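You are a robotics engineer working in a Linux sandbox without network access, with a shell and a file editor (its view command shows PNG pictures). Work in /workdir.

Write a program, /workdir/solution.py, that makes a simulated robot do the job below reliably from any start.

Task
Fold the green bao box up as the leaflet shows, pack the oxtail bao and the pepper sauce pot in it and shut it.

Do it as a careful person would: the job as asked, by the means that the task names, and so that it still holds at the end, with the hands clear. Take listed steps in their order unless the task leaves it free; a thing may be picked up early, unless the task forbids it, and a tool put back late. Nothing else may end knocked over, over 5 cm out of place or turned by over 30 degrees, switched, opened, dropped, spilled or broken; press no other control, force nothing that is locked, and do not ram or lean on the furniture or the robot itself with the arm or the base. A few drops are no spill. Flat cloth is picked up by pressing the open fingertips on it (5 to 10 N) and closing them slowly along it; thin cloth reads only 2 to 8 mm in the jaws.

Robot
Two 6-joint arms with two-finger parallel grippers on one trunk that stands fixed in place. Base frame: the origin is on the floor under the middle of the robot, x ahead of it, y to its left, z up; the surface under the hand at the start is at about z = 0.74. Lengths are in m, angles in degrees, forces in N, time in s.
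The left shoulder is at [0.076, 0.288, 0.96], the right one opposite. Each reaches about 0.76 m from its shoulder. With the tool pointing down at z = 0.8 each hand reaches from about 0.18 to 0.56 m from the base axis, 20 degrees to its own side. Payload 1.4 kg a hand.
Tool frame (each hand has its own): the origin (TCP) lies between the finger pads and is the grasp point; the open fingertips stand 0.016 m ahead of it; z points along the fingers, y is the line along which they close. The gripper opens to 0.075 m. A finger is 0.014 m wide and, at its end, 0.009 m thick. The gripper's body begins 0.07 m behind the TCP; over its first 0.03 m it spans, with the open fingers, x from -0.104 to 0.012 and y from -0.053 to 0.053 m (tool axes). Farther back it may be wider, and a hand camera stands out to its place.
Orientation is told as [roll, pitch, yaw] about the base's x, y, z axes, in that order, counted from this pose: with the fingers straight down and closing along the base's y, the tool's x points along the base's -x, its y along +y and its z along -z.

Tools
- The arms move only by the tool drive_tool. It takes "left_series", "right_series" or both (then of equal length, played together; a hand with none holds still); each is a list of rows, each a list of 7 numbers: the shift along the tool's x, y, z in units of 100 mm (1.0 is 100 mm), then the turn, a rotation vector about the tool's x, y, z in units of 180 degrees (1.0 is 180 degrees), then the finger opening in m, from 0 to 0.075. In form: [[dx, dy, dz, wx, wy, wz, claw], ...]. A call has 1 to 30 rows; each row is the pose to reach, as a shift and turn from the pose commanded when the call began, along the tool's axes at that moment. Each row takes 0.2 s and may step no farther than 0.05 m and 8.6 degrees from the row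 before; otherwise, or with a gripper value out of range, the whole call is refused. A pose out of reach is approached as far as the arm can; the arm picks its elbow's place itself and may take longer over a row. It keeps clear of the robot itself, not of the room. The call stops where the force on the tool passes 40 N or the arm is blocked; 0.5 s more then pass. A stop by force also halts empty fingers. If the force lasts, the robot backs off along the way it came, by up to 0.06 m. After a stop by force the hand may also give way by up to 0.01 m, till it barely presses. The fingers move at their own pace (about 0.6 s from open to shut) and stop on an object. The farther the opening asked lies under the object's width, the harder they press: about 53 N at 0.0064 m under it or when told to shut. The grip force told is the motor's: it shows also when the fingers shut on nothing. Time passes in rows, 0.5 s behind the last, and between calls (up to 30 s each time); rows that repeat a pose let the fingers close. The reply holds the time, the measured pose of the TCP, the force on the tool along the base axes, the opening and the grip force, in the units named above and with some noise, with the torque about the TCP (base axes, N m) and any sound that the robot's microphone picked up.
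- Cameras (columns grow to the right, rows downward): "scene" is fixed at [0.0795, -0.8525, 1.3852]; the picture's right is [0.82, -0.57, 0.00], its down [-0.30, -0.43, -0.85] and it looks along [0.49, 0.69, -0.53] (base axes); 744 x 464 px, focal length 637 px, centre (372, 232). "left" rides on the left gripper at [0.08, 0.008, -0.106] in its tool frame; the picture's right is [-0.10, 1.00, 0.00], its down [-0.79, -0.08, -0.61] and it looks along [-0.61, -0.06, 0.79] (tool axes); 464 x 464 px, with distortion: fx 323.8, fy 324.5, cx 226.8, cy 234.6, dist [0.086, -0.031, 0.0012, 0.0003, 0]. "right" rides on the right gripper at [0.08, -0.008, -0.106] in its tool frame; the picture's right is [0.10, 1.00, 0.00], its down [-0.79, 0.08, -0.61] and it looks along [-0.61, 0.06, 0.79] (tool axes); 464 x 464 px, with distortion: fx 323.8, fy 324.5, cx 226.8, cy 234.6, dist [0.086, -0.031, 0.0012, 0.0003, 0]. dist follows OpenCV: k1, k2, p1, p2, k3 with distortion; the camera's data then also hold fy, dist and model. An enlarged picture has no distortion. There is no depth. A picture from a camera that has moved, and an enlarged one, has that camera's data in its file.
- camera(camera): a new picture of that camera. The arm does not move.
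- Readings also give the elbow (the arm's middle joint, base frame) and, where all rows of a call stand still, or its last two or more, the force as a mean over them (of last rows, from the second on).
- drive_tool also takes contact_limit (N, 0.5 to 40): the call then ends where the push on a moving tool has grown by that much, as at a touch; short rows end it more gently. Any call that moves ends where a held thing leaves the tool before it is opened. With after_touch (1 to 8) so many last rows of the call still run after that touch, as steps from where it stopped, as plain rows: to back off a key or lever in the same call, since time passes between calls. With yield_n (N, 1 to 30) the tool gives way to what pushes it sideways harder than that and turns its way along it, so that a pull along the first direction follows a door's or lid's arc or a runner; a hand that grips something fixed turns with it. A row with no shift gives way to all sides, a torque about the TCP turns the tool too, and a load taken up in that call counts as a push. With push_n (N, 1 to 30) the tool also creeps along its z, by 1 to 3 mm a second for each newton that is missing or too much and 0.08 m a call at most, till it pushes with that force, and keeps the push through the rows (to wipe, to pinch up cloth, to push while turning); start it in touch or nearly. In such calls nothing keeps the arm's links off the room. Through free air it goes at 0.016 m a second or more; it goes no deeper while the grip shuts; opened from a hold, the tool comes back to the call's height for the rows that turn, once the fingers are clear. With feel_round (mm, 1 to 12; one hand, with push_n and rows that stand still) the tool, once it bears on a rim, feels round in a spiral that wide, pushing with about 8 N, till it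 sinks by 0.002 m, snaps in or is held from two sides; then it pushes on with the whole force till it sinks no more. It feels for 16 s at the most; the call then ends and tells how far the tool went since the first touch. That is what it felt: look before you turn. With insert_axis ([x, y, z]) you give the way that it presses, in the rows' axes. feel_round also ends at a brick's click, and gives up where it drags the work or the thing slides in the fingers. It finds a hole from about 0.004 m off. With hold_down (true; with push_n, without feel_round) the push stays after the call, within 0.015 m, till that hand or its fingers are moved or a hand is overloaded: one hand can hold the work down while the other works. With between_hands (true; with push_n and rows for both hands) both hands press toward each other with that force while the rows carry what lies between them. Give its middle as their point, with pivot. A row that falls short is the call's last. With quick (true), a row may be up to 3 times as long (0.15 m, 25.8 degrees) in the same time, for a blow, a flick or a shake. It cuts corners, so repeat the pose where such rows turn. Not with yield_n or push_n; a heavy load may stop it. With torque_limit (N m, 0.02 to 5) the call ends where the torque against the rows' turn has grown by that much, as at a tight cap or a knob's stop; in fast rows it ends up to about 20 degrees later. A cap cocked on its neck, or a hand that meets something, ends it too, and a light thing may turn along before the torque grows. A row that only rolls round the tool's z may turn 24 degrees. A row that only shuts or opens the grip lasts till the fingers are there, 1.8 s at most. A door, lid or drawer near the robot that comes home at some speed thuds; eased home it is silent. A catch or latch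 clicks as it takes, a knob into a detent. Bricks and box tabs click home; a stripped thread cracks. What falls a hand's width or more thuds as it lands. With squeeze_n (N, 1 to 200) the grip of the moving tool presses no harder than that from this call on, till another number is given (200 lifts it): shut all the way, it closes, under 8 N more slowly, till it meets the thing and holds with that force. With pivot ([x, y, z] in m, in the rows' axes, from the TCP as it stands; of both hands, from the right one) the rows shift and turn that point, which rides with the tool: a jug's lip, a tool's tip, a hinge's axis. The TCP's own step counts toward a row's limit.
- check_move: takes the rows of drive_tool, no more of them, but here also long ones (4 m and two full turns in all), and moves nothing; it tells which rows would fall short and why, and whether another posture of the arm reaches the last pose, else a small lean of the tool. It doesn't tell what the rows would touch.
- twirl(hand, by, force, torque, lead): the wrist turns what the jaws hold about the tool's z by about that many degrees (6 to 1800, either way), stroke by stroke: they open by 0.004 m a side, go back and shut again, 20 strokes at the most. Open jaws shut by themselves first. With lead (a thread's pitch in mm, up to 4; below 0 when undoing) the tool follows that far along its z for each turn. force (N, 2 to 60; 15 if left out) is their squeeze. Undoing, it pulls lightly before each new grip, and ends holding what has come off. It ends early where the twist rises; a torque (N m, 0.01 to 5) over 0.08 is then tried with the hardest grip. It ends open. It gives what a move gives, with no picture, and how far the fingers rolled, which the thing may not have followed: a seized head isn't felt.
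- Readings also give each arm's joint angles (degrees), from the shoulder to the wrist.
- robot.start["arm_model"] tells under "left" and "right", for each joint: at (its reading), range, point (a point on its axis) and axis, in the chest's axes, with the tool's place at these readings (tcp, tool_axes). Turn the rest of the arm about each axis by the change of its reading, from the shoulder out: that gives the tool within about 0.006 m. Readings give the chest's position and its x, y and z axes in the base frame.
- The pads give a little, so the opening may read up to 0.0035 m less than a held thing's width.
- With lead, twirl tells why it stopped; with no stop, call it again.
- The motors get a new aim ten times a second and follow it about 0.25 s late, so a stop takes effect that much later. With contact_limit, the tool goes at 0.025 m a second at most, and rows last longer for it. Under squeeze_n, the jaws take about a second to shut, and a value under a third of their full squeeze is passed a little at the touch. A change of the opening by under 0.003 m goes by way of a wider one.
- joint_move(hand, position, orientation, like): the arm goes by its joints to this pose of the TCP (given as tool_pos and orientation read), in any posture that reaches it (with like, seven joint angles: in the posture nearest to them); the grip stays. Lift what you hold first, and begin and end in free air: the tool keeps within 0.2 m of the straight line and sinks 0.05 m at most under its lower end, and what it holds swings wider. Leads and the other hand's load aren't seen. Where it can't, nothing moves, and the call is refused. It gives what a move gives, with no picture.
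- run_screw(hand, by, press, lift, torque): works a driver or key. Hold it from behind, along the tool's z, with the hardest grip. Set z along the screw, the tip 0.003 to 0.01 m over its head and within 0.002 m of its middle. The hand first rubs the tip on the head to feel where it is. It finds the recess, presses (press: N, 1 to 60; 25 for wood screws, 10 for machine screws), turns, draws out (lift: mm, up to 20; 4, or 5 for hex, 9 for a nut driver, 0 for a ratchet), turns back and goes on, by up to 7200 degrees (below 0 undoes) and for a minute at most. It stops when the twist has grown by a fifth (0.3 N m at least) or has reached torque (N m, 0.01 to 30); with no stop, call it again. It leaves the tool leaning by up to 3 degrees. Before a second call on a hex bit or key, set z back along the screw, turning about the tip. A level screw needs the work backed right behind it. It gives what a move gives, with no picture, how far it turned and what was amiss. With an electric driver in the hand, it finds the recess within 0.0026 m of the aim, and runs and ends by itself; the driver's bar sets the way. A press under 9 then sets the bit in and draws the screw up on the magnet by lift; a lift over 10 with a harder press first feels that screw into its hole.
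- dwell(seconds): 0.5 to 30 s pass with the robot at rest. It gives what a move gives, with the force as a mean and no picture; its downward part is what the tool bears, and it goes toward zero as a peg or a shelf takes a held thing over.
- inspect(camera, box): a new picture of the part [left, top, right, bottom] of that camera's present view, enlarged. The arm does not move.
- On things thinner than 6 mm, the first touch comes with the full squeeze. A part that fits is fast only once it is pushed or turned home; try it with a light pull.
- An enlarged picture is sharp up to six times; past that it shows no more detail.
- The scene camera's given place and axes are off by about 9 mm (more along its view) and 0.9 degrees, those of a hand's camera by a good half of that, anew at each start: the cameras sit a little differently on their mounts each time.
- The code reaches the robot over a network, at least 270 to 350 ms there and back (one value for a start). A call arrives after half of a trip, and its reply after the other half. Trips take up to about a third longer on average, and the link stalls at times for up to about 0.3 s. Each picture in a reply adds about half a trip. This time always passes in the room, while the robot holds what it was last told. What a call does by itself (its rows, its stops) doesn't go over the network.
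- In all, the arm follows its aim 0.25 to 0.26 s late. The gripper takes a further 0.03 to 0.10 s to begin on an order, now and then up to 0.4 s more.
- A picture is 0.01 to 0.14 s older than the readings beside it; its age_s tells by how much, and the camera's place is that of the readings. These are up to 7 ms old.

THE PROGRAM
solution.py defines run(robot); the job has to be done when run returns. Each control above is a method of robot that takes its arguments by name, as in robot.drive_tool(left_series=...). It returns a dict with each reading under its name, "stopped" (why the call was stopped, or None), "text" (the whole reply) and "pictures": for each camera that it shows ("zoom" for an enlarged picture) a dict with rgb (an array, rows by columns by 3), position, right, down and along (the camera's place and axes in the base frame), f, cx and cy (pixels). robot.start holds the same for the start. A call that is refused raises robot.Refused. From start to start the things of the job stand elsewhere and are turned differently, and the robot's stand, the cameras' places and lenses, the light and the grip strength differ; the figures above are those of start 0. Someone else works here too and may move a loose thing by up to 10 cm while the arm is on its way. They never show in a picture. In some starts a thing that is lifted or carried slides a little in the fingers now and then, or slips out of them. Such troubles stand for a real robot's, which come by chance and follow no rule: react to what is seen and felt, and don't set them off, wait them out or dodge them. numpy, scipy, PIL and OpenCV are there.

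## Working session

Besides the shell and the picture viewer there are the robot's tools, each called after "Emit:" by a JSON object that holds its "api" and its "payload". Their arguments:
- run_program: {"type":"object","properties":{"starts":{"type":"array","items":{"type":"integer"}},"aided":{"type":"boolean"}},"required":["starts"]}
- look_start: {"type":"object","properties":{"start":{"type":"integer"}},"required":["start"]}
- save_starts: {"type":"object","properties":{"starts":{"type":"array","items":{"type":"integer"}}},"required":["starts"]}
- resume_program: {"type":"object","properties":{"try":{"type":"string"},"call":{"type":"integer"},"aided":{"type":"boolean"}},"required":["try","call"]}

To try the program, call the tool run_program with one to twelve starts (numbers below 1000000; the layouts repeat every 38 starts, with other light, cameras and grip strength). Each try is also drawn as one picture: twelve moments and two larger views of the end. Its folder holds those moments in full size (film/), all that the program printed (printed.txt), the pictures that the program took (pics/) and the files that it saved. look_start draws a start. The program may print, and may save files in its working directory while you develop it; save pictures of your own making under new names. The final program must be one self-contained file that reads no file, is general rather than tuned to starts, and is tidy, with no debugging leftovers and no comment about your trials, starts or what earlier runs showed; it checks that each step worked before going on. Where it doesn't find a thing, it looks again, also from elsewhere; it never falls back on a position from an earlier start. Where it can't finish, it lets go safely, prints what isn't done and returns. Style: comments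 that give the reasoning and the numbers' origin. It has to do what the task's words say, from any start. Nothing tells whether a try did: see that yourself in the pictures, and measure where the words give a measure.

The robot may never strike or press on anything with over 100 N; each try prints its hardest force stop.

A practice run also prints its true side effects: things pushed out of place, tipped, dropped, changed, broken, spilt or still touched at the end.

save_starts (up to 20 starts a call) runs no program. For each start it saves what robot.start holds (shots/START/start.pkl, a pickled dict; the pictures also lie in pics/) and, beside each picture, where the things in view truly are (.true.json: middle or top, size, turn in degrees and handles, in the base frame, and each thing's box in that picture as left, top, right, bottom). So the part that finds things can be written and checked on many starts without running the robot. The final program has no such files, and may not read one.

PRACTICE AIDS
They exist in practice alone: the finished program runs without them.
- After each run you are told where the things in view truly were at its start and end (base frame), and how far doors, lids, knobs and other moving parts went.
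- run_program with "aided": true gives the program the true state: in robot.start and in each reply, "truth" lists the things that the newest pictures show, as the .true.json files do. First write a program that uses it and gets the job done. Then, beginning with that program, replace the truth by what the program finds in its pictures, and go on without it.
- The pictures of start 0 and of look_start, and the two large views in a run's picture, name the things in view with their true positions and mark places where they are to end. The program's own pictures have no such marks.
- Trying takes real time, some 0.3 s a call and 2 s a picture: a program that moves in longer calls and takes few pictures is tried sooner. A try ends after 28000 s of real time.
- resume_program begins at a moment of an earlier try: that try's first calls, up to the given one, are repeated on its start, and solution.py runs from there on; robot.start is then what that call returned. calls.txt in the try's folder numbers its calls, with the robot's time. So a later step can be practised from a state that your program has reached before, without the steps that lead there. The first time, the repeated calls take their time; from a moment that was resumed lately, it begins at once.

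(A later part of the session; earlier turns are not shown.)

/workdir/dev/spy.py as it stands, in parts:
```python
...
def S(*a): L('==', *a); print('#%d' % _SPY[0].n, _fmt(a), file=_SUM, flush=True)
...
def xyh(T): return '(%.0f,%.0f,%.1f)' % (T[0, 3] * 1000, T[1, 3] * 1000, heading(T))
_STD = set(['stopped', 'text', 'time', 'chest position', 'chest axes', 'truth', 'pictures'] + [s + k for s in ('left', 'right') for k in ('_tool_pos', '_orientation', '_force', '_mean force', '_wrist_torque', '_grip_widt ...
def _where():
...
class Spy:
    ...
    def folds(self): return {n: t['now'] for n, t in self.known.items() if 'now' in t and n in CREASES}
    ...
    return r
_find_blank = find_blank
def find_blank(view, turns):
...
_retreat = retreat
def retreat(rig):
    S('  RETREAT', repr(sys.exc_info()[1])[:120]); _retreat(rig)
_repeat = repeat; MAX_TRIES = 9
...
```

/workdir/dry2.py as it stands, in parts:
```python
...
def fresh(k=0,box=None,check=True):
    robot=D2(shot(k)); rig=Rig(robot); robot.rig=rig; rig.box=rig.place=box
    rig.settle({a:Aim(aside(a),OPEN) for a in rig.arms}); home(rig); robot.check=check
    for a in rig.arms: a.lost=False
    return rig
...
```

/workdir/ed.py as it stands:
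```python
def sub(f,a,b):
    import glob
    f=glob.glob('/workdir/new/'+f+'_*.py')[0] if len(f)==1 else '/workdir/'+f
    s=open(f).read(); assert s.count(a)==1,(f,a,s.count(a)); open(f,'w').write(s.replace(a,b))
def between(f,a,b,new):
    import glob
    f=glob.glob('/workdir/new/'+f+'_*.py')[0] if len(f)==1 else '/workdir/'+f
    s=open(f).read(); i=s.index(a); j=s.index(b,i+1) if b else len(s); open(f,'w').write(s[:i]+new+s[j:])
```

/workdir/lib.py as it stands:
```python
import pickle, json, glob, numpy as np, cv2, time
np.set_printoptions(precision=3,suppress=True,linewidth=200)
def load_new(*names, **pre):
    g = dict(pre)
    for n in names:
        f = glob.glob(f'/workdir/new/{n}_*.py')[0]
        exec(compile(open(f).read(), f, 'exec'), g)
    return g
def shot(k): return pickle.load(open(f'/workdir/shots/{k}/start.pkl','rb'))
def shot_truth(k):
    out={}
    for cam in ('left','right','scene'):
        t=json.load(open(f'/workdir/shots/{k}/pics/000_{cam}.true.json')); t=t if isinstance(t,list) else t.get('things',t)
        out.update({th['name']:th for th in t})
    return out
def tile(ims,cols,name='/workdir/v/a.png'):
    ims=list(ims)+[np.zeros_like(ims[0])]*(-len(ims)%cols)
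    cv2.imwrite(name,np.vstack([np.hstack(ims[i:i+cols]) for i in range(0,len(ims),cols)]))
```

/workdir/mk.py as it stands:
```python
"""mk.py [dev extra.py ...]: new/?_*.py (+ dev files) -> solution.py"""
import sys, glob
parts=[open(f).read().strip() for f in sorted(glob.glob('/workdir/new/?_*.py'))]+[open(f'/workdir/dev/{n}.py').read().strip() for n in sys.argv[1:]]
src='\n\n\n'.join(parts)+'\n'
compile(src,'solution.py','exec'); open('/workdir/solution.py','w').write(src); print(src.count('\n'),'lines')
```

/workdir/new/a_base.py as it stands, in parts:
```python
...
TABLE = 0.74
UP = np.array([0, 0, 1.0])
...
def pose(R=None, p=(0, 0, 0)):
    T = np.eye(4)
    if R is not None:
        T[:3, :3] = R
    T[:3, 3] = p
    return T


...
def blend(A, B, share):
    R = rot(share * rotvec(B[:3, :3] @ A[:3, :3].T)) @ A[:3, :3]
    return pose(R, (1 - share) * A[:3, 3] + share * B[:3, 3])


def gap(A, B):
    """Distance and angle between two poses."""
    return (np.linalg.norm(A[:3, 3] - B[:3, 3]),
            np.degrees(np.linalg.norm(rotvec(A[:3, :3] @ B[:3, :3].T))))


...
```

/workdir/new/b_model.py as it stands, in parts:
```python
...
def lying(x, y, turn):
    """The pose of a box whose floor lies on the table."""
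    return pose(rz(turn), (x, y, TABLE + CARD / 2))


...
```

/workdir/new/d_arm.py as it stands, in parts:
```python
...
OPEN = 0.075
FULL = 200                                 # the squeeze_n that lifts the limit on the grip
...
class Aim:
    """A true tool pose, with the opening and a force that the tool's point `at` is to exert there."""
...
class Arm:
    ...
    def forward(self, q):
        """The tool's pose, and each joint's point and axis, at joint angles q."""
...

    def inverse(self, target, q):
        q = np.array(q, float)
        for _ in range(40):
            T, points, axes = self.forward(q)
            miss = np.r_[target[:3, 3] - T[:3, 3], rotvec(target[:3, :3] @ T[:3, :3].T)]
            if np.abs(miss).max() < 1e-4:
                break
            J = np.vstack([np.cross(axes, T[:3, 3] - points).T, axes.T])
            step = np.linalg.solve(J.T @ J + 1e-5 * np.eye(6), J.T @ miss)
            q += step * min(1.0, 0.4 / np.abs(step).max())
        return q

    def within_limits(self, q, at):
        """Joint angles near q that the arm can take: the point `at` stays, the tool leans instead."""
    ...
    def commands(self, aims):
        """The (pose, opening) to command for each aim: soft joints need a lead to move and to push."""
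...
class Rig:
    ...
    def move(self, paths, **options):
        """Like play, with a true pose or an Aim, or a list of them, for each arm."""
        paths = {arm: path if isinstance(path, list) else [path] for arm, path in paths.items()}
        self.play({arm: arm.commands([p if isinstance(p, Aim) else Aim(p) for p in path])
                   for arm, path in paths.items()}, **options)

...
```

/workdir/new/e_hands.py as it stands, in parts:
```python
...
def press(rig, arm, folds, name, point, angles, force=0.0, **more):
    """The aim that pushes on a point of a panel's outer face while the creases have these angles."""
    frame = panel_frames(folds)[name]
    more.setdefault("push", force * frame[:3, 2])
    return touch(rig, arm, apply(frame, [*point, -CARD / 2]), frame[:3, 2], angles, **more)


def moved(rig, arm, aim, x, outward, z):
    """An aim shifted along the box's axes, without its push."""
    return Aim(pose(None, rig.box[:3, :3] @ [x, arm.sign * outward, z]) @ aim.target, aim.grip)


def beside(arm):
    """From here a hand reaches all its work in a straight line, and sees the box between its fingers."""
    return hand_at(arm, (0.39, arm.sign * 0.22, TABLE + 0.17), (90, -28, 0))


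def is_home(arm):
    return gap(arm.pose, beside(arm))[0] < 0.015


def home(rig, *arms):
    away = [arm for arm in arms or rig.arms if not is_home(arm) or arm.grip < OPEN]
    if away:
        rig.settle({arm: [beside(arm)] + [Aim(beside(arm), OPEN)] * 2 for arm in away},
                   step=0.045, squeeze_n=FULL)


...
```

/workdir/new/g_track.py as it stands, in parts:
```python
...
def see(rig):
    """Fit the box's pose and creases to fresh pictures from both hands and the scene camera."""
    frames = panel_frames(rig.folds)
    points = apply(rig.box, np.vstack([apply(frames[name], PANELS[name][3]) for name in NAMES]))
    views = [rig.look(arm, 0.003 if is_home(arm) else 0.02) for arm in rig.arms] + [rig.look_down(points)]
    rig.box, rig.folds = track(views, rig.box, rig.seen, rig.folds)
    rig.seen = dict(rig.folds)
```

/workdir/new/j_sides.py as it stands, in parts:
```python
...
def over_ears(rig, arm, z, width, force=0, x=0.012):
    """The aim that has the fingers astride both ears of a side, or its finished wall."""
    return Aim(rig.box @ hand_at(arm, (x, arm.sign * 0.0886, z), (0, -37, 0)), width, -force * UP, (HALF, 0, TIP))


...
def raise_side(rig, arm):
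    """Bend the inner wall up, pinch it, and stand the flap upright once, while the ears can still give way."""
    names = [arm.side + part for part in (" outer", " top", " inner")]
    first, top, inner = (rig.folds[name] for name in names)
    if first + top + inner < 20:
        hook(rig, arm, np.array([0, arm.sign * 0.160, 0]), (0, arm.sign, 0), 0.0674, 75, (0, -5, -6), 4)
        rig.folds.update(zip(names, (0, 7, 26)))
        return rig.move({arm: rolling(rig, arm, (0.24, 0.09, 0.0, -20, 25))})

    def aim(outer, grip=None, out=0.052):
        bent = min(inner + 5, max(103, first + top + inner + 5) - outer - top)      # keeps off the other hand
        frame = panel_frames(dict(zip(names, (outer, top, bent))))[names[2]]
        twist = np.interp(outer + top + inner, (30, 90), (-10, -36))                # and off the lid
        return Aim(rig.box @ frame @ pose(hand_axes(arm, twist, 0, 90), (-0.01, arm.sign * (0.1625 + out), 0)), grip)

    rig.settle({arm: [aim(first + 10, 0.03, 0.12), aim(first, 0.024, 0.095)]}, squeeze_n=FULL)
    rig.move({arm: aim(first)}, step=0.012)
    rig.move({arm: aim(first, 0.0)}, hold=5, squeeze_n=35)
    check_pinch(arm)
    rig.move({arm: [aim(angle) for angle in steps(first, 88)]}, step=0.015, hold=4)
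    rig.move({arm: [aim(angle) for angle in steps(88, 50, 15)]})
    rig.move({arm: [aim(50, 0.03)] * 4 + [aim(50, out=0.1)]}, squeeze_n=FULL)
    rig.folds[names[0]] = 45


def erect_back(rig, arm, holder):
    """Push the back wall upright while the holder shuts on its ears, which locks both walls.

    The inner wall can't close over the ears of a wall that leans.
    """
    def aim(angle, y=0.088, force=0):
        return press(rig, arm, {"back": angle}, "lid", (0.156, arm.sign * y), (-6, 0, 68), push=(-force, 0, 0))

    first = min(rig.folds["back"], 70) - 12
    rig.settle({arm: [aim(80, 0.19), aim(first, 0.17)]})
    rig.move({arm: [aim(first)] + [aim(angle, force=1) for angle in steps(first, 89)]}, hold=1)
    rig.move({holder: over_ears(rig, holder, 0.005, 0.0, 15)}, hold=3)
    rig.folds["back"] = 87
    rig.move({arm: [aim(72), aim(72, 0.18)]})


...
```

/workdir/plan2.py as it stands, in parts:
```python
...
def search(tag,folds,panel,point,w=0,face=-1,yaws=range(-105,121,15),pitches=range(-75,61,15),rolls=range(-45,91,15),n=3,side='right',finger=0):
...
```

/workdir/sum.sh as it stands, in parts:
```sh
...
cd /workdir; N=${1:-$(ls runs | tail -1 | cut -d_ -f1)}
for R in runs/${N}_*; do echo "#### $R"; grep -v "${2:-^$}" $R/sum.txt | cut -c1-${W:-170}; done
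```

```bash
cd /workdir && grep -h "^#" runs/079_start2/log.txt | awk -F'[# ]' '$2>=368' | cut -c1-150
```

```text
#368 raise_side:1188 L [-8, 227, 46] F [-1, 0, 1] w23.7 
#369 raise_side:1189 L [-9, 191, 21] F [1, -1, 0] w23.7 
#370 raise_side:1190 L [-9, 190, 20] F [0, 1, 0] w1.4 lt=8 li=26
#371 raise_side:1192 L [0, 99, 110] F [0, 3, 3] w1.4 lo=72 li=24 box(408,7,4.7)
#372 raise_side:1193 L [1, 139, 96] F [-1, 0, 0] w1.4 lo=50 li=26 box(412,9,2.5)
#373 raise_side:1194 L [-3, 142, 143] F [-2, -1, -2] w30.7 lo=34
#374 home:642 L [-8, 211, 169] F [0, 0, 0] w75.0 
#378 erect_back:1207 L [159, 177, 15] F [-8, 3, 13] w0.0 
#379 retreat:653 L [161, 235, 112] F [-2, -2, 0] w14.7 
#380 retreat:653 R [-27, -89, 107] F [0, 0, -1] w28.9 
#381 home:642 L [176, 201, 9] F [0, -1, 1] w14.7 R [-37, -156, 147] F [2, 1, 0] w28.9 lo=31 box(410,-9,6.9)
#382 retreat:653 L [164, 197, 106] F [2, -1, -3] w30.2 lo=43 box(401,-35,14.4)
#383 retreat:653 R [-64, -147, 222] F [0, 0, -1] w44.1 
#384 home:642 L [55, 248, 163] F [1, 1, 1] w74.5 R [-55, -178, 171] F [-1, 0, 0] w75.2 lo=34
#385 home:642 L [56, 249, 169] F [0, 0, 0] w74.5 
#386 home:642 R [-54, -178, 169] F [-3, 2, -1] w75.2 
```

```bash
cd /workdir && cat > t1.py <<'E'
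from dry2 import *
rig=fresh(2,lying(.409,0.01,2.8),False)
arm=rig.left
def aim(angle, y=0.088, force=0):
    return press(rig, arm, {"back": angle}, "lid", (0.156, arm.sign * y), (-6, 0, 68), push=(-force, 0, 0))
rig.move({arm:[aim(80,.19),moved(rig,arm,aim(-12,.17),0,0.06,.14)]})
print(np.degrees(arm.q).round(), arm.pose[:3,3])
c=arm.commands([Aim(beside(arm))]); print(gap(c[0][0],beside(arm)))
q=arm.q
for s in (.75,1):
    q=arm.inverse(blend(arm.pose,beside(arm),s),q); print(np.degrees(q).round(), gap(arm.forward(q)[0],blend(arm.pose,beside(arm),s)))
print(np.degrees(arm.inverse(beside(arm),arm.zero)).round())
E
python3 t1.py
```

```text
#1 {'right trunk': '-51 camera[ 0.12 -0.17  1.04]'} 
#3 left margin 2 joint 4 row 16/16  
[-14.  81.  26.  86.  23. -13.] [0.541 0.266 0.855]
(np.float64(0.0005796975532389378), np.float64(0.5751179580407481))
[ -1.  32.  83.  71.  52. -71.] (np.float64(4.0339162956934006e-05), np.float64(0.0009037475438630401))
[  6.  13. 102.  61.  62. -84.] (np.float64(3.1143944241772664e-08), np.float64(1.1003233756772916e-07))
[  6.  13. 102.  61.  62. -84.]
```

```bash
cd /workdir && python3 - <<'E'
from ed import *
sub('d','''    def inverse(self, target, q):
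        q = np.array(q, float)
''','''    def inverse(self, target, seed):
        q = np.array(seed, float)
''')
sub('d','''            q += step * min(1.0, 0.4 / np.abs(step).max())
        return q
''','''            q += step * min(1.0, 0.4 / np.abs(step).max())
        astray = np.abs(q - np.clip(q, *self.limits.T)).max() > 0.2       # into a posture that the arm lacks
        return self.inverse(target, self.zero) if astray and seed is not self.zero else q
''')
between('e','def retreat(rig)',None,'''def retreat(rig, tries=3):
    """After a stop: take the load off, let go, and draw each hand back along its fingers and up."""
    try:
        for arm in rig.arms:
            if not is_home(arm):
                T, grip = arm.pose, min(arm.width + 0.015, OPEN)
                back = pose(None, 0.02 * UP - 0.06 * T[:3, 2]) @ T
                high = pose(None, max(TABLE + 0.14 - back[2, 3], 0) * UP) @ back
                rig.move({arm: [Aim(T), Aim(T, grip), Aim(T), Aim(T), back, high]}, step=0.02, squeeze_n=FULL)
        home(rig)
    except Stopped:
        if tries == 1:
            raise
        retreat(rig, tries - 1)
''')
sub('dev/spy.py','''def retreat(rig):
    S('  RETREAT', repr(sys.exc_info()[1])[:120]); _retreat(rig)''','''def retreat(rig, tries=3):
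    S('  RETREAT', repr(sys.exc_info()[1])[:120]); _retreat(rig, tries)''')
sub('dev/spy.py',"'stopped', 'text', 'time',","'stopped', 'stops so far', 'text', 'time',")
sub('j','''        erect_back(rig, arm, holder)
        home(rig, arm)
        see(rig)
''','''        if rig.folds[holder.side + " outer"] > 80:       # that side holds the back wall upright
            rig.move({holder: over_ears(rig, holder, 0.005, 0.0, 15)}, hold=3)
        else:
            erect_back(rig, arm, holder)
            home(rig, arm)
        see(rig)
''')
sub('j','rig.folds[names[0]] = 45','rig.folds[names[0]] = 38')
E
python3 mk.py spy truth twice; python3 dry2.py 0.005 0.005 4 "side" "pack" "lid" | sed -n '/side walls/,$p' | cut -c1-200
```

```text
1737 lines
== fold and lock the side walls
#110 {'left card': '4 tip-1-left inner'} hook:29 < raise_side:30 < fold_side:95
#146 {'right card': '3 tip+1-right inner'} hook:29 < raise_side:30 < fold_side:95
   176 s
== pack the bao and the pot
   56 s
== fold the lid's wings and tuck
#213 right margin 2 joint 6 row 6/9  fold_wing:22 < fold_lid_flaps:54 < fold_wings:51
   63 s
== shut the lid
#221 {'right card': '2 tip+1-tuck'} shut_lid:87 < close_box:57
   28 s
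```

Emit:
{"api": "run_program", "payload": {"starts": [3,5,14,16], "aided": true}}

```text
start 3: the program ran to its end; ended at 1198 s after 623 calls; force stops 0; side effects: none; picture: runs/080_start3/film.png
truly, at the start (base frame, m): green bao box middle [0.442, 0.118, 0.741], turned -141.0 degrees; oxtail bao middle [0.327, 0.333, 0.761], turned 0.0 degrees; green bao box inside top [0.445, 0.115, 0.742], turned -141.0 degrees; pepper sauce pot middle [0.503, -0.383, 0.756], turned -145.0 degrees; green bao box front wall middle [0.386, 0.187, 0.741], turned to 0.0 degrees (shut 90.0, open 0.0); green bao box right front ear middle [0.299, 0.115, 0.741], turned to -0.0 degrees (shut 90.0, open 0.0); green bao box right outer wall middle [0.346, 0.04, 0.741], turned to -0.0 degrees (shut 90.0, open 0.0); green bao box left front ear middle [0.475, 0.258, 0.741], turned to -0.0 degrees (shut 90.0, open 0.0); green bao box right wall top middle [0.318, 0.017, 0.741], turned to 0.0 degrees (shut 90.0, open 0.0); green bao box right inner wall middle [0.29, -0.005, 0.741], turned to 0.0 degrees (shut 90.0, open 0.0); green bao box left outer wall middle [0.539, 0.196, 0.741], turned to -0.0 degrees (shut 90.0, open 0.0); green bao box back wall middle [0.499, 0.048, 0.741], turned to -0.0 degrees (shut 90.0, open 0.0); green bao box right back ear middle [0.409, -0.022, 0.741], turned to 0.0 degrees (shut 90.0, open 0.0); green bao box left wall top middle [0.567, 0.219, 0.741], turned to 0.0 degrees (shut 90.0, open 0.0); green bao box left back ear middle [0.586, 0.121, 0.741], turned to 0.0 degrees (shut 90.0, open 0.0); square curry jar middle [0.505, -0.72, 0.79], turned -98.0 degrees
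truly, at the end (base frame, m): green bao box middle [0.61, 0.022, 0.741], turned -57.0 degrees; oxtail bao middle [0.573, 0.05, 0.763], turned -58.0 degrees; green bao box inside top [0.613, 0.024, 0.742], turned -57.0 degrees; pepper sauce pot middle [0.609, -0.003, 0.758], turned -119.0 degrees; green bao box left lid wing middle [0.576, 0.099, 0.843], turned to 88.2 degrees (shut 90.0, open 0.0); green bao box left wall top middle [0.562, 0.096, 0.808], turned to 85.2 degrees (shut 90.0, open 0.0); green bao box left front ear middle [0.532, 0.077, 0.775], turned to 89.5 degrees (shut 90.0, open 0.0); green bao box left outer wall middle [0.56, 0.098, 0.775], turned to 89.6 degrees (shut 90.0, open 0.0); green bao box left inner wall middle [0.563, 0.094, 0.775], turned to 94.2 degrees (shut 90.0, open 0.0); green bao box left back ear middle [0.591, 0.115, 0.775], turned to 89.5 degrees (shut 90.0, open 0.0); green bao box tuck flap middle [0.591, 0.01, 0.902], turned to 60.8 degrees (shut 90.0, open 0.0); green bao box front wall middle [0.56, -0.011, 0.774], turned to 83.6 degrees (shut 90.0, open 0.0); green bao box right front ear middle [0.629, -0.072, 0.775], turned to 89.1 degrees (shut 90.0, open 0.0); green bao box right wall top middle [0.659, -0.055, 0.809], turned to 65.7 degrees (shut 90.0, open 0.0); green bao box lid middle [0.64, 0.041, 0.855], turned to 36.6 degrees (shut 90.0, open 0.0); green bao box right lid wing middle [0.665, -0.039, 0.843], turned to 93.0 degrees (shut 90.0, open 0.0)
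truly, parts that move: green bao box front wall turns from 90 (shut) to 0 (open) degrees: 0 at the start, 0 to 144.7 on the way, 83.6 at the end; green bao box right front ear turns from 90 (shut) to 0 (open) degrees: -0 at the start, -7.9 to 165.7 on the way, 89.1 at the end; green bao box right outer wall turns from 90 (shut) to 0 (open) degrees: -0 at the start, -3.2 to 90.3 on the way, 87.7 at the end; green bao box left front ear turns from 90 (shut) to 0 (open) degrees: -0 at the start, -7.9 to 163.8 on the way, 89.5 at the end; green bao box right wall top turns from 90 (shut) to 0 (open) degrees: 0 at the start, -0.5 to 98.6 on the way, 65.7 at the end; green bao box right inner wall turns from 90 (shut) to 0 (open) degrees: 0 at the start, 0 to 105.1 on the way, 73.5 at the end; green bao box left outer wall turns from 90 (shut) to 0 (open) degrees: -0 at the start, -0.6 to 90.5 on the way, 89.6 at the end; green bao box back wall turns from 90 (shut) to 0 (open) degrees: -0 at the start, -0 to 146.5 on the way, 83.7 at the end

start 5: the program ran to its end; ended at 772 s after 380 calls; force stops 0; side effects: none; picture: runs/080_start5/film.png
truly, at the start (base frame, m): green bao box middle [0.39, 0.144, 0.741], turned -82.0 degrees; oxtail bao middle [0.566, 0.375, 0.761], turned -70.0 degrees; green bao box inside top [0.394, 0.144, 0.742], turned -82.0 degrees; pepper sauce pot middle [0.378, -0.193, 0.756], turned -102.0 degrees; green bao box right front ear middle [0.319, 0.019, 0.741], turned to -0.0 degrees (shut 90.0, open 0.0); green bao box right outer wall middle [0.408, 0.021, 0.741], turned to -0.0 degrees (shut 90.0, open 0.0); green bao box right wall top middle [0.413, -0.015, 0.741], turned to 0.0 degrees (shut 90.0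, open 0.0); green bao box front wall middle [0.302, 0.131, 0.741], turned to 0.0 degrees (shut 90.0, open 0.0); green bao box right inner wall middle [0.418, -0.05, 0.741], turned to 0.0 degrees (shut 90.0, open 0.0); green bao box right back ear middle [0.493, 0.044, 0.741], turned to 0.0 degrees (shut 90.0, open 0.0); green bao box left front ear middle [0.287, 0.244, 0.741], turned to -0.0 degrees (shut 90.0, open 0.0); green bao box back wall middle [0.479, 0.157, 0.741], turned to -0.0 degrees (shut 90.0, open 0.0); green bao box left inner wall middle [0.362, 0.338, 0.741], turned to 0.0 degrees (shut 90.0, open 0.0); green bao box left outer wall middle [0.372, 0.267, 0.741], turned to -0.0 degrees (shut 90.0, open 0.0); green bao box right lid wing middle [0.582, 0.063, 0.741], turned to 0.0 degrees (shut 90.0, open 0.0); green bao box left wall top middle [0.367, 0.303, 0.741], turned to 0.0 degrees (shut 90.0, open 0.0)
truly, at the end (base frame, m): green bao box middle [0.42, 0.002, 0.741], turned -90.0 degrees; oxtail bao middle [0.392, 0.502, 0.761], turned -59.0 degrees; green bao box inside top [0.424, 0.002, 0.742], turned -90.0 degrees; pepper sauce pot middle [0.375, -0.406, 0.756], turned -102.0 degrees; green bao box left wall top middle [0.421, 0.135, 0.795], turned to 42.2 degrees (shut 90.0, open 0.0); green bao box right lid wing middle [0.505, -0.106, 0.859], turned to 0.1 degrees (shut 90.0, open 0.0); green bao box left inner wall middle [0.421, 0.103, 0.806], turned to 72.6 degrees (shut 90.0, open 0.0); green bao box left lid wing middle [0.509, 0.109, 0.858], turned to -4.4 degrees (shut 90.0, open 0.0); green bao box right inner wall middle [0.419, -0.193, 0.741], turned to 0.1 degrees (shut 90.0, open 0.0); green bao box left outer wall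 middle [0.421, 0.114, 0.767], turned to 50.4 degrees (shut 90.0, open 0.0); green bao box right wall top middle [0.419, -0.158, 0.741], turned to 0.1 degrees (shut 90.0, open 0.0); green bao box left front ear middle [0.385, 0.092, 0.776], turned to 86.8 degrees (shut 90.0, open 0.0); green bao box right front ear middle [0.384, -0.087, 0.776], turned to 87.6 degrees (shut 90.0, open 0.0); green bao box right back ear middle [0.455, -0.087, 0.776], turned to 89.6 degrees (shut 90.0, open 0.0); green bao box left back ear middle [0.456, 0.092, 0.776], turned to 86.9 degrees (shut 90.0, open 0.0); green bao box right outer wall middle [0.419, -0.122, 0.741], turned to 0.1 degrees (shut 90.0, open 0.0)
truly, parts that move: green bao box right front ear turns from 90 (shut) to 0 (open) degrees: -0 at the start, -8.7 to 163.7 on the way, 87.6 at the end; green bao box right outer wall turns from 90 (shut) to 0 (open) degrees: -0 at the start, -0.2 to 2.7 on the way, 0.1 at the end; green bao box right wall top turns from 90 (shut) to 0 (open) degrees: 0 at the start, -0.5 to 1.2 on the way, 0.1 at the end; green bao box front wall turns from 90 (shut) to 0 (open) degrees: 0 at the start, 0 to 145.1 on the way, 83 at the end; green bao box right inner wall turns from 90 (shut) to 0 (open) degrees: 0 at the start, -0.4 to 0.5 on the way, 0.1 at the end; green bao box right back ear turns from 90 (shut) to 0 (open) degrees: 0 at the start, -19 to 164.4 on the way, 89.6 at the end; green bao box left front ear turns from 90 (shut) to 0 (open) degrees: -0 at the start, -8.6 to 162.6 on the way, 86.8 at the end; green bao box back wall turns from 90 (shut) to 0 (open) degrees: -0 at the start, -0 to 149.1 on the way, 82.2 at the end

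start 14: the program ran to its end; ended at 706 s after 339 calls; force stops 1, the hardest at 40 N; side effects: none; picture: runs/080_start14/film.png
truly, at the start (base frame, m): green bao box middle [0.396, 0.047, 0.741], turned -66.0 degrees; oxtail bao middle [0.46, 0.339, 0.761], turned 97.0 degrees; green bao box inside top [0.399, 0.049, 0.742], turned -66.0 degrees; pepper sauce pot middle [0.551, -0.406, 0.756], turned 119.0 degrees; green bao box left front ear middle [0.27, 0.116, 0.741], turned to -0.0 degrees (shut 90.0, open 0.0); green bao box left outer wall middle [0.346, 0.161, 0.741], turned to -0.0 degrees (shut 90.0, open 0.0); green bao box left wall top middle [0.332, 0.194, 0.741], turned to 0.0 degrees (shut 90.0, open 0.0); green bao box front wall middle [0.314, 0.011, 0.741], turned to 0.0 degrees (shut 90.0, open 0.0); green bao box left inner wall middle [0.317, 0.226, 0.741], turned to 0.0 degrees (shut 90.0, open 0.0); green bao box left back ear middle [0.431, 0.186, 0.741], turned to 0.0 degrees (shut 90.0, open 0.0); green bao box back wall middle [0.478, 0.083, 0.741], turned to -0.0 degrees (shut 90.0, open 0.0); green bao box right front ear middle [0.361, -0.092, 0.741], turned to -0.0 degrees (shut 90.0, open 0.0); green bao box right outer wall middle [0.446, -0.067, 0.741], turned to -0.0 degrees (shut 90.0, open 0.0); green bao box left lid wing middle [0.516, 0.217, 0.741], turned to 0.0 degrees (shut 90.0, open 0.0); green bao box lid middle [0.559, 0.118, 0.741], turned to -0.0 degrees (shut 90.0, open 0.0); green bao box right back ear middle [0.522, -0.021, 0.741], turned to 0.0 degrees (shut 90.0, open 0.0)
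truly, at the end (base frame, m): green bao box middle [0.506, -0.006, 0.741], turned -104.0 degrees; oxtail bao middle [0.4, 0.507, 0.761], turned 121.0 degrees; green bao box inside top [0.51, -0.007, 0.742], turned -104.0 degrees; green bao box right lid wing middle [0.556, -0.13, 0.861], turned to 0.2 degrees (shut 90.0, open 0.0); green bao box left inner wall middle [0.536, 0.112, 0.825], turned to 27.2 degrees (shut 90.0, open 0.0); green bao box right inner wall middle [0.459, -0.196, 0.742], turned to 0.9 degrees (shut 90.0, open 0.0); green bao box left wall top middle [0.539, 0.126, 0.793], turned to 41.5 degrees (shut 90.0, open 0.0); green bao box left front ear middle [0.494, 0.089, 0.775], turned to 88.4 degrees (shut 90.0, open 0.0); green bao box right wall top middle [0.467, -0.161, 0.741], turned to 0.9 degrees (shut 90.0, open 0.0); green bao box right front ear middle [0.451, -0.083, 0.775], turned to 89.8 degrees (shut 90.0, open 0.0); green bao box right outer wall middle [0.476, -0.127, 0.741], turned to 0.0 degrees (shut 90.0, open 0.0); green bao box right back ear middle [0.521, -0.102, 0.777], turned to 87.3 degrees (shut 90.0, open 0.0); green bao box left outer wall middle [0.534, 0.104, 0.766], turned to 47.6 degrees (shut 90.0, open 0.0); green bao box left lid wing middle [0.611, 0.079, 0.861], turned to -4.9 degrees (shut 90.0, open 0.0); green bao box front wall middle [0.449, 0.008, 0.774], turned to 84.5 degrees (shut 90.0, open 0.0); green bao box left back ear middle [0.564, 0.071, 0.777], turned to 88.2 degrees (shut 90.0, open 0.0)
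truly, parts that move: green bao box left front ear turns from 90 (shut) to 0 (open) degrees: -0 at the start, -7.6 to 166 on the way, 88.4 at the end; green bao box left outer wall turns from 90 (shut) to 0 (open) degrees: -0 at the start, -0.6 to 90.8 on the way, 47.6 at the end; green bao box left wall top turns from 90 (shut) to 0 (open) degrees: 0 at the start, -0.5 to 74.4 on the way, 41.5 at the end; green bao box front wall turns from 90 (shut) to 0 (open) degrees: 0 at the start, 0 to 144.6 on the way, 84.5 at the end; green bao box left inner wall turns from 90 (shut) to 0 (open) degrees: 0 at the start, 0 to 58.1 on the way, 27.2 at the end; green bao box left back ear turns from 90 (shut) to 0 (open) degrees: 0 at the start, -17.4 to 164.3 on the way, 88.2 at the end; green bao box back wall turns from 90 (shut) to 0 (open) degrees: -0 at the start, -0 to 148.5 on the way, 79.2 at the end; green bao box right front ear turns from 90 (shut) to 0 (open) degrees: -0 at the start, -7.6 to 164.6 on the way, 89.8 at the end

start 16: the program ran to its end; ended at 785 s after 372 calls; force stops 1, the hardest at 40 N; side effects: none; picture: runs/080_start16/film.png
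truly, at the start (base frame, m): green bao box middle [0.45, 0.075, 0.741], turned -58.0 degrees; oxtail bao middle [0.39, 0.332, 0.761], turned 7.0 degrees; green bao box inside top [0.454, 0.077, 0.742], turned -58.0 degrees; pepper sauce pot middle [0.415, -0.225, 0.756], turned -126.0 degrees; green bao box left front ear middle [0.315, 0.124, 0.741], turned to -0.0 degrees (shut 90.0, open 0.0); green bao box left wall top middle [0.365, 0.211, 0.741], turned to 0.0 degrees (shut 90.0, open 0.0); green bao box left outer wall middle [0.384, 0.18, 0.741], turned to -0.0 degrees (shut 90.0, open 0.0); green bao box left inner wall middle [0.346, 0.241, 0.741], turned to 0.0 degrees (shut 90.0, open 0.0); green bao box front wall middle [0.375, 0.028, 0.741], turned to 0.0 degrees (shut 90.0, open 0.0); green bao box right front ear middle [0.436, -0.068, 0.741], turned to -0.0 degrees (shut 90.0, open 0.0); green bao box left back ear middle [0.464, 0.218, 0.741], turned to 0.0 degrees (shut 90.0, open 0.0); green bao box back wall middle [0.526, 0.123, 0.741], turned to -0.0 degrees (shut 90.0, open 0.0); green bao box right outer wall middle [0.517, -0.03, 0.741], turned to -0.0 degrees (shut 90.0, open 0.0); green bao box right wall top middle [0.536, -0.06, 0.741], turned to 0.0 degrees (shut 90.0, open 0.0); green bao box left lid wing middle [0.544, 0.262, 0.741], turned to 0.0 degrees (shut 90.0, open 0.0); green bao box right inner wall middle [0.555, -0.09, 0.741], turned to 0.0 degrees (shut 90.0, open 0.0)
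truly, at the end (base frame, m): green bao box middle [0.468, 0.023, 0.741], turned -94.0 degrees; oxtail bao middle [0.401, 0.497, 0.761], turned 0.0 degrees; green bao box inside top [0.472, 0.023, 0.742], turned -94.0 degrees; pepper sauce pot middle [0.369, -0.406, 0.756], turned -126.0 degrees; green bao box left wall top middle [0.477, 0.157, 0.795], turned to 40.8 degrees (shut 90.0, open 0.0); green bao box left inner wall middle [0.475, 0.125, 0.806], turned to 73.3 degrees (shut 90.0, open 0.0); green bao box left front ear middle [0.439, 0.115, 0.775], turned to 88.1 degrees (shut 90.0, open 0.0); green bao box left outer wall middle [0.476, 0.136, 0.767], turned to 50.0 degrees (shut 90.0, open 0.0); green bao box left lid wing middle [0.569, 0.125, 0.857], turned to -4.6 degrees (shut 90.0, open 0.0); green bao box right lid wing middle [0.552, -0.09, 0.858], turned to 0.2 degrees (shut 90.0, open 0.0); green bao box right inner wall middle [0.455, -0.172, 0.742], turned to 0.4 degrees (shut 90.0, open 0.0); green bao box left back ear middle [0.512, 0.11, 0.777], turned to 88.2 degrees (shut 90.0, open 0.0); green bao box right wall top middle [0.457, -0.137, 0.741], turned to 0.3 degrees (shut 90.0, open 0.0); green bao box right front ear middle [0.427, -0.063, 0.775], turned to 88.0 degrees (shut 90.0, open 0.0); green bao box right outer wall middle [0.46, -0.101, 0.741], turned to 0.1 degrees (shut 90.0, open 0.0); green bao box front wall middle [0.409, 0.027, 0.774], turned to 83.6 degrees (shut 90.0, open 0.0)
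truly, parts that move: green bao box left front ear turns from 90 (shut) to 0 (open) degrees: -0 at the start, -8.6 to 165.2 on the way, 88.1 at the end; green bao box left wall top turns from 90 (shut) to 0 (open) degrees: 0 at the start, -0.5 to 79.9 on the way, 40.8 at the end; green bao box left outer wall turns from 90 (shut) to 0 (open) degrees: -0 at the start, -0.6 to 90.4 on the way, 50 at the end; green bao box left inner wall turns from 90 (shut) to 0 (open) degrees: 0 at the start, 0 to 139.1 on the way, 73.3 at the end; green bao box front wall turns from 90 (shut) to 0 (open) degrees: 0 at the start, 0 to 145.1 on the way, 83.6 at the end; green bao box right front ear turns from 90 (shut) to 0 (open) degrees: -0 at the start, -8.7 to 165.1 on the way, 88 at the end; green bao box left back ear turns from 90 (shut) to 0 (open) degrees: 0 at the start, -14.5 to 164.6 on the way, 88.2 at the end; green bao box back wall turns from 90 (shut) to 0 (open) degrees: -0 at the start, -0 to 147.6 on the way, 79 at the end
```

```bash
cd /workdir && cat > brief.py <<'E'
"""brief.py [run] [from-word]: one line for each attempt"""
import sys,glob,re
runs=sorted(glob.glob('/workdir/runs/[0-9]*_start*')); N=sys.argv[1] if len(sys.argv)>1 and sys.argv[1] else runs[-1].split('/')[-1][:3]
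for R in [r for r in runs if r.split('/')[-1].startswith(N)]:
    print('####',R.split('/')[-1]); line=''; on=len(sys.argv)<3
    for l in open(R+'/sum.txt'):
        n,rest=l.rstrip().split(' ',1) if l.startswith('#') else ('',l.rstrip())
        on=on or sys.argv[2] in rest
        if not on or 'STAGE' in rest or 'find_blank' in rest or 'calib' in rest or rest.strip().startswith('item'): continue
        rest=re.sub(r' real=\d+','',rest) if not re.search('DONE|FAILED',rest) else rest
        rest=rest.replace("None {'heard': ",'').replace(' hand out of reach, approached as far as the arm can','-short').replace('None {','')
        if rest.startswith(' '): line+=' >'+re.sub(' +',' ',rest.replace('  see ',''))[:130]
        else:
            if line: print(line)
            line=n+' '+rest[:200]
    print(line)
E
python3 brief.py
```

```text
#### 080_start14
#42 survey 17 (390,42,22.6) true (396,47,24.0) scene fix [0.023, 1.665] >(390,42,22.4)
#77 drag  t=138 >(377,18,15.5)
#128 survey 17 (377,17,15.9) true (384,23,17.0) scene fix [0.023, 1.6] >(376,17,15.8)
#132 raise_back  t=252 >(376,17,15.5) lw=23
#146 raise_back  t=284 >(377,17,15.5) back=41 lw=1
#167 overfold_back  t=328 >(375,16,15.8) back=85 lbe=-5 rbe=-5
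#180 drag  t=364 >(398,2,2.0)
#188 overfold_front  t=382 >(399,1,2.0) front=34 back=79
#203 overfold_front  t=413 >(400,1,2.0) front=84 rfe=-1
#214 fold_ears right t=442 >(401,2,2.2) >(402,3,2.9) back=61 rbe=87 >(403,4,3.5) rfe=90 >(401,5,3.3)
#248 fold_ears left t=506 >(403,6,3.9) >(403,6,3.9) lbe=88 lw=-3 >(404,5,3.4) lfe=88 >(405,6,3.6)
#282 fold_side left t=570 >(406,6,3.9) >(406,6,3.9) lt=5 li=26 >(407,7,3.5) lo=36 lt=8 >(406,7,3.9) back=91 lw=1 rbe=91 > roll_side:1232 stopped in row 15 (left hand): the force on the tool passed its limit at 40 N (the readings are from after the sto > RETREAT Stopped('stopped in row 15 (left hand): the force on the tool passed its limit at 40 N (the readings are from after the > RETREAT Stopped('a pose was out of reach') > RETREAT Stopped('a pose was out of reach')
#333 FAILED Stopped('a pose was out of reach') t=690 real=1026 > RETREAT Stopped('a pose was out of reach') > RETREAT Stopped('a pose was out of reach') > RETREAT Stopped('a pose was out of reach')
#339 retreat failed a pose was out of reach
#### 080_start16
#38 survey 16 (449,75,32.1) true (450,75,32.0) scene fix [0.017, 0.798] >(449,75,32.3)
#73 drag  t=131 >(375,12,15.0)
#123 survey 16 (374,11,14.5) true (376,12,15.0) scene fix [0.02, 0.822] >(375,11,14.4)
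#127 raise_back  t=248 >(375,11,14.1) lw=21
#141 raise_back  t=280 >(376,11,13.8) back=42 lw=0
#162 overfold_back  t=323 >(375,11,14.1) back=84
#175 drag  t=357 >(399,3,2.7)
#184 overfold_front  t=378 >(400,2,2.9) front=37 back=80
#199 overfold_front  t=409 >(401,2,3.0) front=85 rfe=-1
#210 fold_ears right t=437 >(403,3,2.9) >(411,10,6.4) back=73 rbe=78 >(410,9,5.4) back=61 rbe=89 >(411,9,5.4) rfe=88 >(410,9,5.2)
#252 fold_ears left t=516 >(413,10,5.1) >(413,10,5.1) lbe=88 lw=-3 >(415,8,4.4) lfe=88 >(416,9,4.2)
#286 fold_side left t=579 >(416,9,4.1) >(416,9,4.0) lt=3 li=29 >(417,10,3.5) lo=36 lt=6 >(418,10,3.1) back=91 lw=1 rfe=91 rbe=91 >(419,11,2.7) back=85 lo=50 lt=39 li=73 lw=-3 rfe=88
#337 fold_side left t=695 >(420,11,2.5) >(419,11,2.6) back=92 lw=1 rfe=90 > roll_side:1232 stopped in row 19 (left hand): the force on the tool passed its limit at 40 N (the readings are from after the sto > RETREAT Stopped('stopped in row 19 (left hand): the force on the tool passed its limit at 40 N (the readings are from after the > RETREAT Stopped('a pose was out of reach') > RETREAT Stopped('a pose was out of reach')
#366 FAILED Stopped('a pose was out of reach') t=769 real=1165 > RETREAT Stopped('a pose was out of reach') > RETREAT Stopped('a pose was out of reach') > RETREAT Stopped('a pose was out of reach')
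#372 retreat failed a pose was out of reach
#### 080_start3
#40 survey 16 (447,109,-53.6) true (442,118,-51.0) scene fix [0.044, 3.681] >(447,109,-53.7)
#75 drag  t=130 >(358,134,-28.1)
#84 drag  t=152 >(367,124,-2.0)
#94 drag  t=175 >(374,13,14.7)
#146 survey 16 (375,9,15.0) true (374,19,17.0) scene fix [0.042, 3.252] >(375,9,15.2)
#150 raise_back  t=294 >(375,9,15.0) lw=20
#164 raise_back  t=326 >(375,8,15.2) back=42 lw=0
#185 overfold_back  t=368 >(371,8,16.2) back=83
#198 drag  t=402 >(398,4,7.8)
#209 drag  t=430 >(403,-1,1.1)
#218 overfold_front  t=450 >(404,-2,1.4) front=36 back=74
#233 overfold_front  t=480 >(405,-2,1.1) front=85 rfe=-1
#244 fold_ears right t=509 >(407,-1,1.6) >(414,5,5.0) back=46 rbe=59 >(414,4,4.2) back=41 rbe=85 >(415,3,4.4) rfe=88 >(416,4,4.9)
#286 fold_ears left t=586 >(418,4,4.8) >(418,3,4.6) lbe=86 >(419,3,4.2) lfe=88 >(420,3,4.3)
#320 fold_side left t=649 >(420,3,4.4) >(420,3,4.2) lt=5 li=26 >(421,4,4.0) lo=34 lt=7 >(420,3,4.2) back=90 li=23 rfe=90 rbe=90 > roll_side:1232 'click, click'} >(421,2,3.9) lbe=90 lo=90 lt=87 li=92 rfe=88 rbe=85
#371 slide  t=761 >(412,-0,-0.1)
#381 fold_side right t=776 >(412,-0,-0.3) >(413,0,-0.1) rt=6 ri=21 >(415,-3,0.5) rbe=87 ro=55 rt=8 >(415,-3,0.5) >(418,-1,0.8) rbe=90 ro=90 rt=73 ri=105 > pack:1386 stopped in row 14 (left hand): the held thing left the tool; the commanded pose is now the measured one {'stopped in ro > RETREAT Stopped('stopped in row 14 (left hand): the held thing left the tool; the commanded pose is now the measured one') >(418,-1,0.8) > put_down:1344 'the left forearm leant on something, up to 4 N': ''} >(427,-2,3.0)
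#468 slide  t=936 >(411,-1,-0.5) > put_down:1344 'the right forearm leant on something, up to 5 N': ''} >(419,-9,3.7) back=84 rt=70 ri=77
#498 fold_lid_flaps left t=981 >(433,-6,3.7) lid=5 tuck=40 >(433,-9,2.5) lw=88 >(432,-9,2.7)
#519 slide  t=1020 >(413,-4,-0.5)
#529 fold_lid_flaps right t=1036 >(414,-3,-0.8) >(416,-1,-0.4) rw=90 >(416,-1,-0.8)
#549 shut_lid  t=1070 >(471,24,24.1) lid=35 tuck=61 rt=65
#565 slide  t=1099 > RETREAT Stopped('the fingers missed the card') >(478,86,29.7) lid=40 rw=96
#573 slide  t=1113 > RETREAT Stopped('the fingers missed the card') >(547,43,30.8)
#581 slide  t=1126 > RETREAT Stopped('the fingers missed the card') >(611,4,30.8)
#589 slide  t=1140 > RETREAT Stopped('a pose was out of reach') > retreat:655 'right-short': 'row 6 (row 6: joint 4 at its end (1 is at the shoulder); short by 0.005 m and 4.0 degrees)'} > home:643 'right-short': 'row 5 (row 5: joint 6 at its end (1 is at the shoulder); short by 0.028 m and 7.0 degrees)'} >(611,4,30.8) lid=37 rw=93
#596 slide  t=1151 > RETREAT Stopped('a pose was out of reach') > retreat:655 'right-short': 'row 7 (row 7: joint 4 at its end (1 is at the shoulder); short by 0.005 m and 4.0 degrees)'} > home:643 'right-short': 'row 5 (row 5: joint 6 at its end (1 is at the shoulder); short by 0.034 m and 8.0 degrees)'} >(611,4,30.8)
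#603 slide  t=1162 > RETREAT Stopped('a pose was out of reach') >(611,4,30.8)
#609 slide  t=1172 > RETREAT Stopped('a pose was out of reach') > retreat:655 'right-short': 'row 11 (row 11: joint 4 at its end (1 is at the shoulder); short by 0.005 m and 8.0 degrees)'} > home:643 'right-short': 'row 4 (row 4: joint 6 at its end (1 is at the shoulder); short by 0.011 m and 2.0 degrees)'} >(611,4,30.8)
#616 slide  t=1184 > RETREAT Stopped('a pose was out of reach') > retreat:655 'right-short': 'row 11 (row 11: joint 4 at its end (1 is at the shoulder); short by 0.005 m and 8.0 degrees)'} > home:643 'right-short': 'row 4 (row 4: joint 6 at its end (1 is at the shoulder); short by 0.008 m and 2.0 degrees)'} >(611,4,30.8)
#623 FAILED Failure('the box could not be moved to where the hands reach it') t=1196 real=1807 > RETREAT Failure('the box could not be moved to where the hands reach it')
#### 080_start5
#42 survey 17 (393,141,7.3) true (390,144,8.0) scene fix [0.016, 0.981] >(393,141,7.5)
#77 drag  t=138 >(372,25,15.4)
#128 survey 17 (370,26,15.4) true (371,28,16.0) scene fix [0.013, 0.969] >(371,26,15.5)
#132 raise_back  t=250 >(371,26,15.8) lw=25
#146 raise_back  t=282 >(375,28,15.3) back=43 lw=2
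#167 overfold_back  t=325 >(374,28,15.7) back=85 lbe=-6 rbe=-6
#180 drag  t=360 >(402,4,1.3)
#188 overfold_front  t=379 >(403,4,1.6) front=36 back=79
#203 overfold_front  t=408 >(404,4,1.6) front=85 rfe=-1
#214 fold_ears right t=436 >(405,5,2.3) >(411,10,5.0) back=72 rbe=79 >(411,9,4.0) back=63 rbe=90 >(411,9,4.2) rfe=88 >(413,9,4.8)
#256 fold_ears left t=513 >(413,9,4.9) >(413,9,4.5) back=60 lbe=87 >(414,9,4.2) lfe=87 >(414,9,4.5)
#290 fold_side left t=575 >(414,9,4.5) >(415,9,4.4) lt=9 li=21 >(416,11,4.0) lo=33 lt=12 >(414,12,5.1) back=91 rfe=90 >(424,4,1.0) back=86 lo=50 lt=39 li=73 lw=0 rfe=88
#341 slide  t=688 >(412,1,0.7)
#351 fold_side left t=704 >(412,1,0.5) >(412,1,0.8) back=92 lw=2 rfe=90 >(419,-1,-1.2) back=82 lid=-14 lt=42 lw=-4 rfe=88
#380 FAILED Failure('the left side wall is not locked') t=771 real=1184 > RETREAT Failure('the left side wall is not locked')
```

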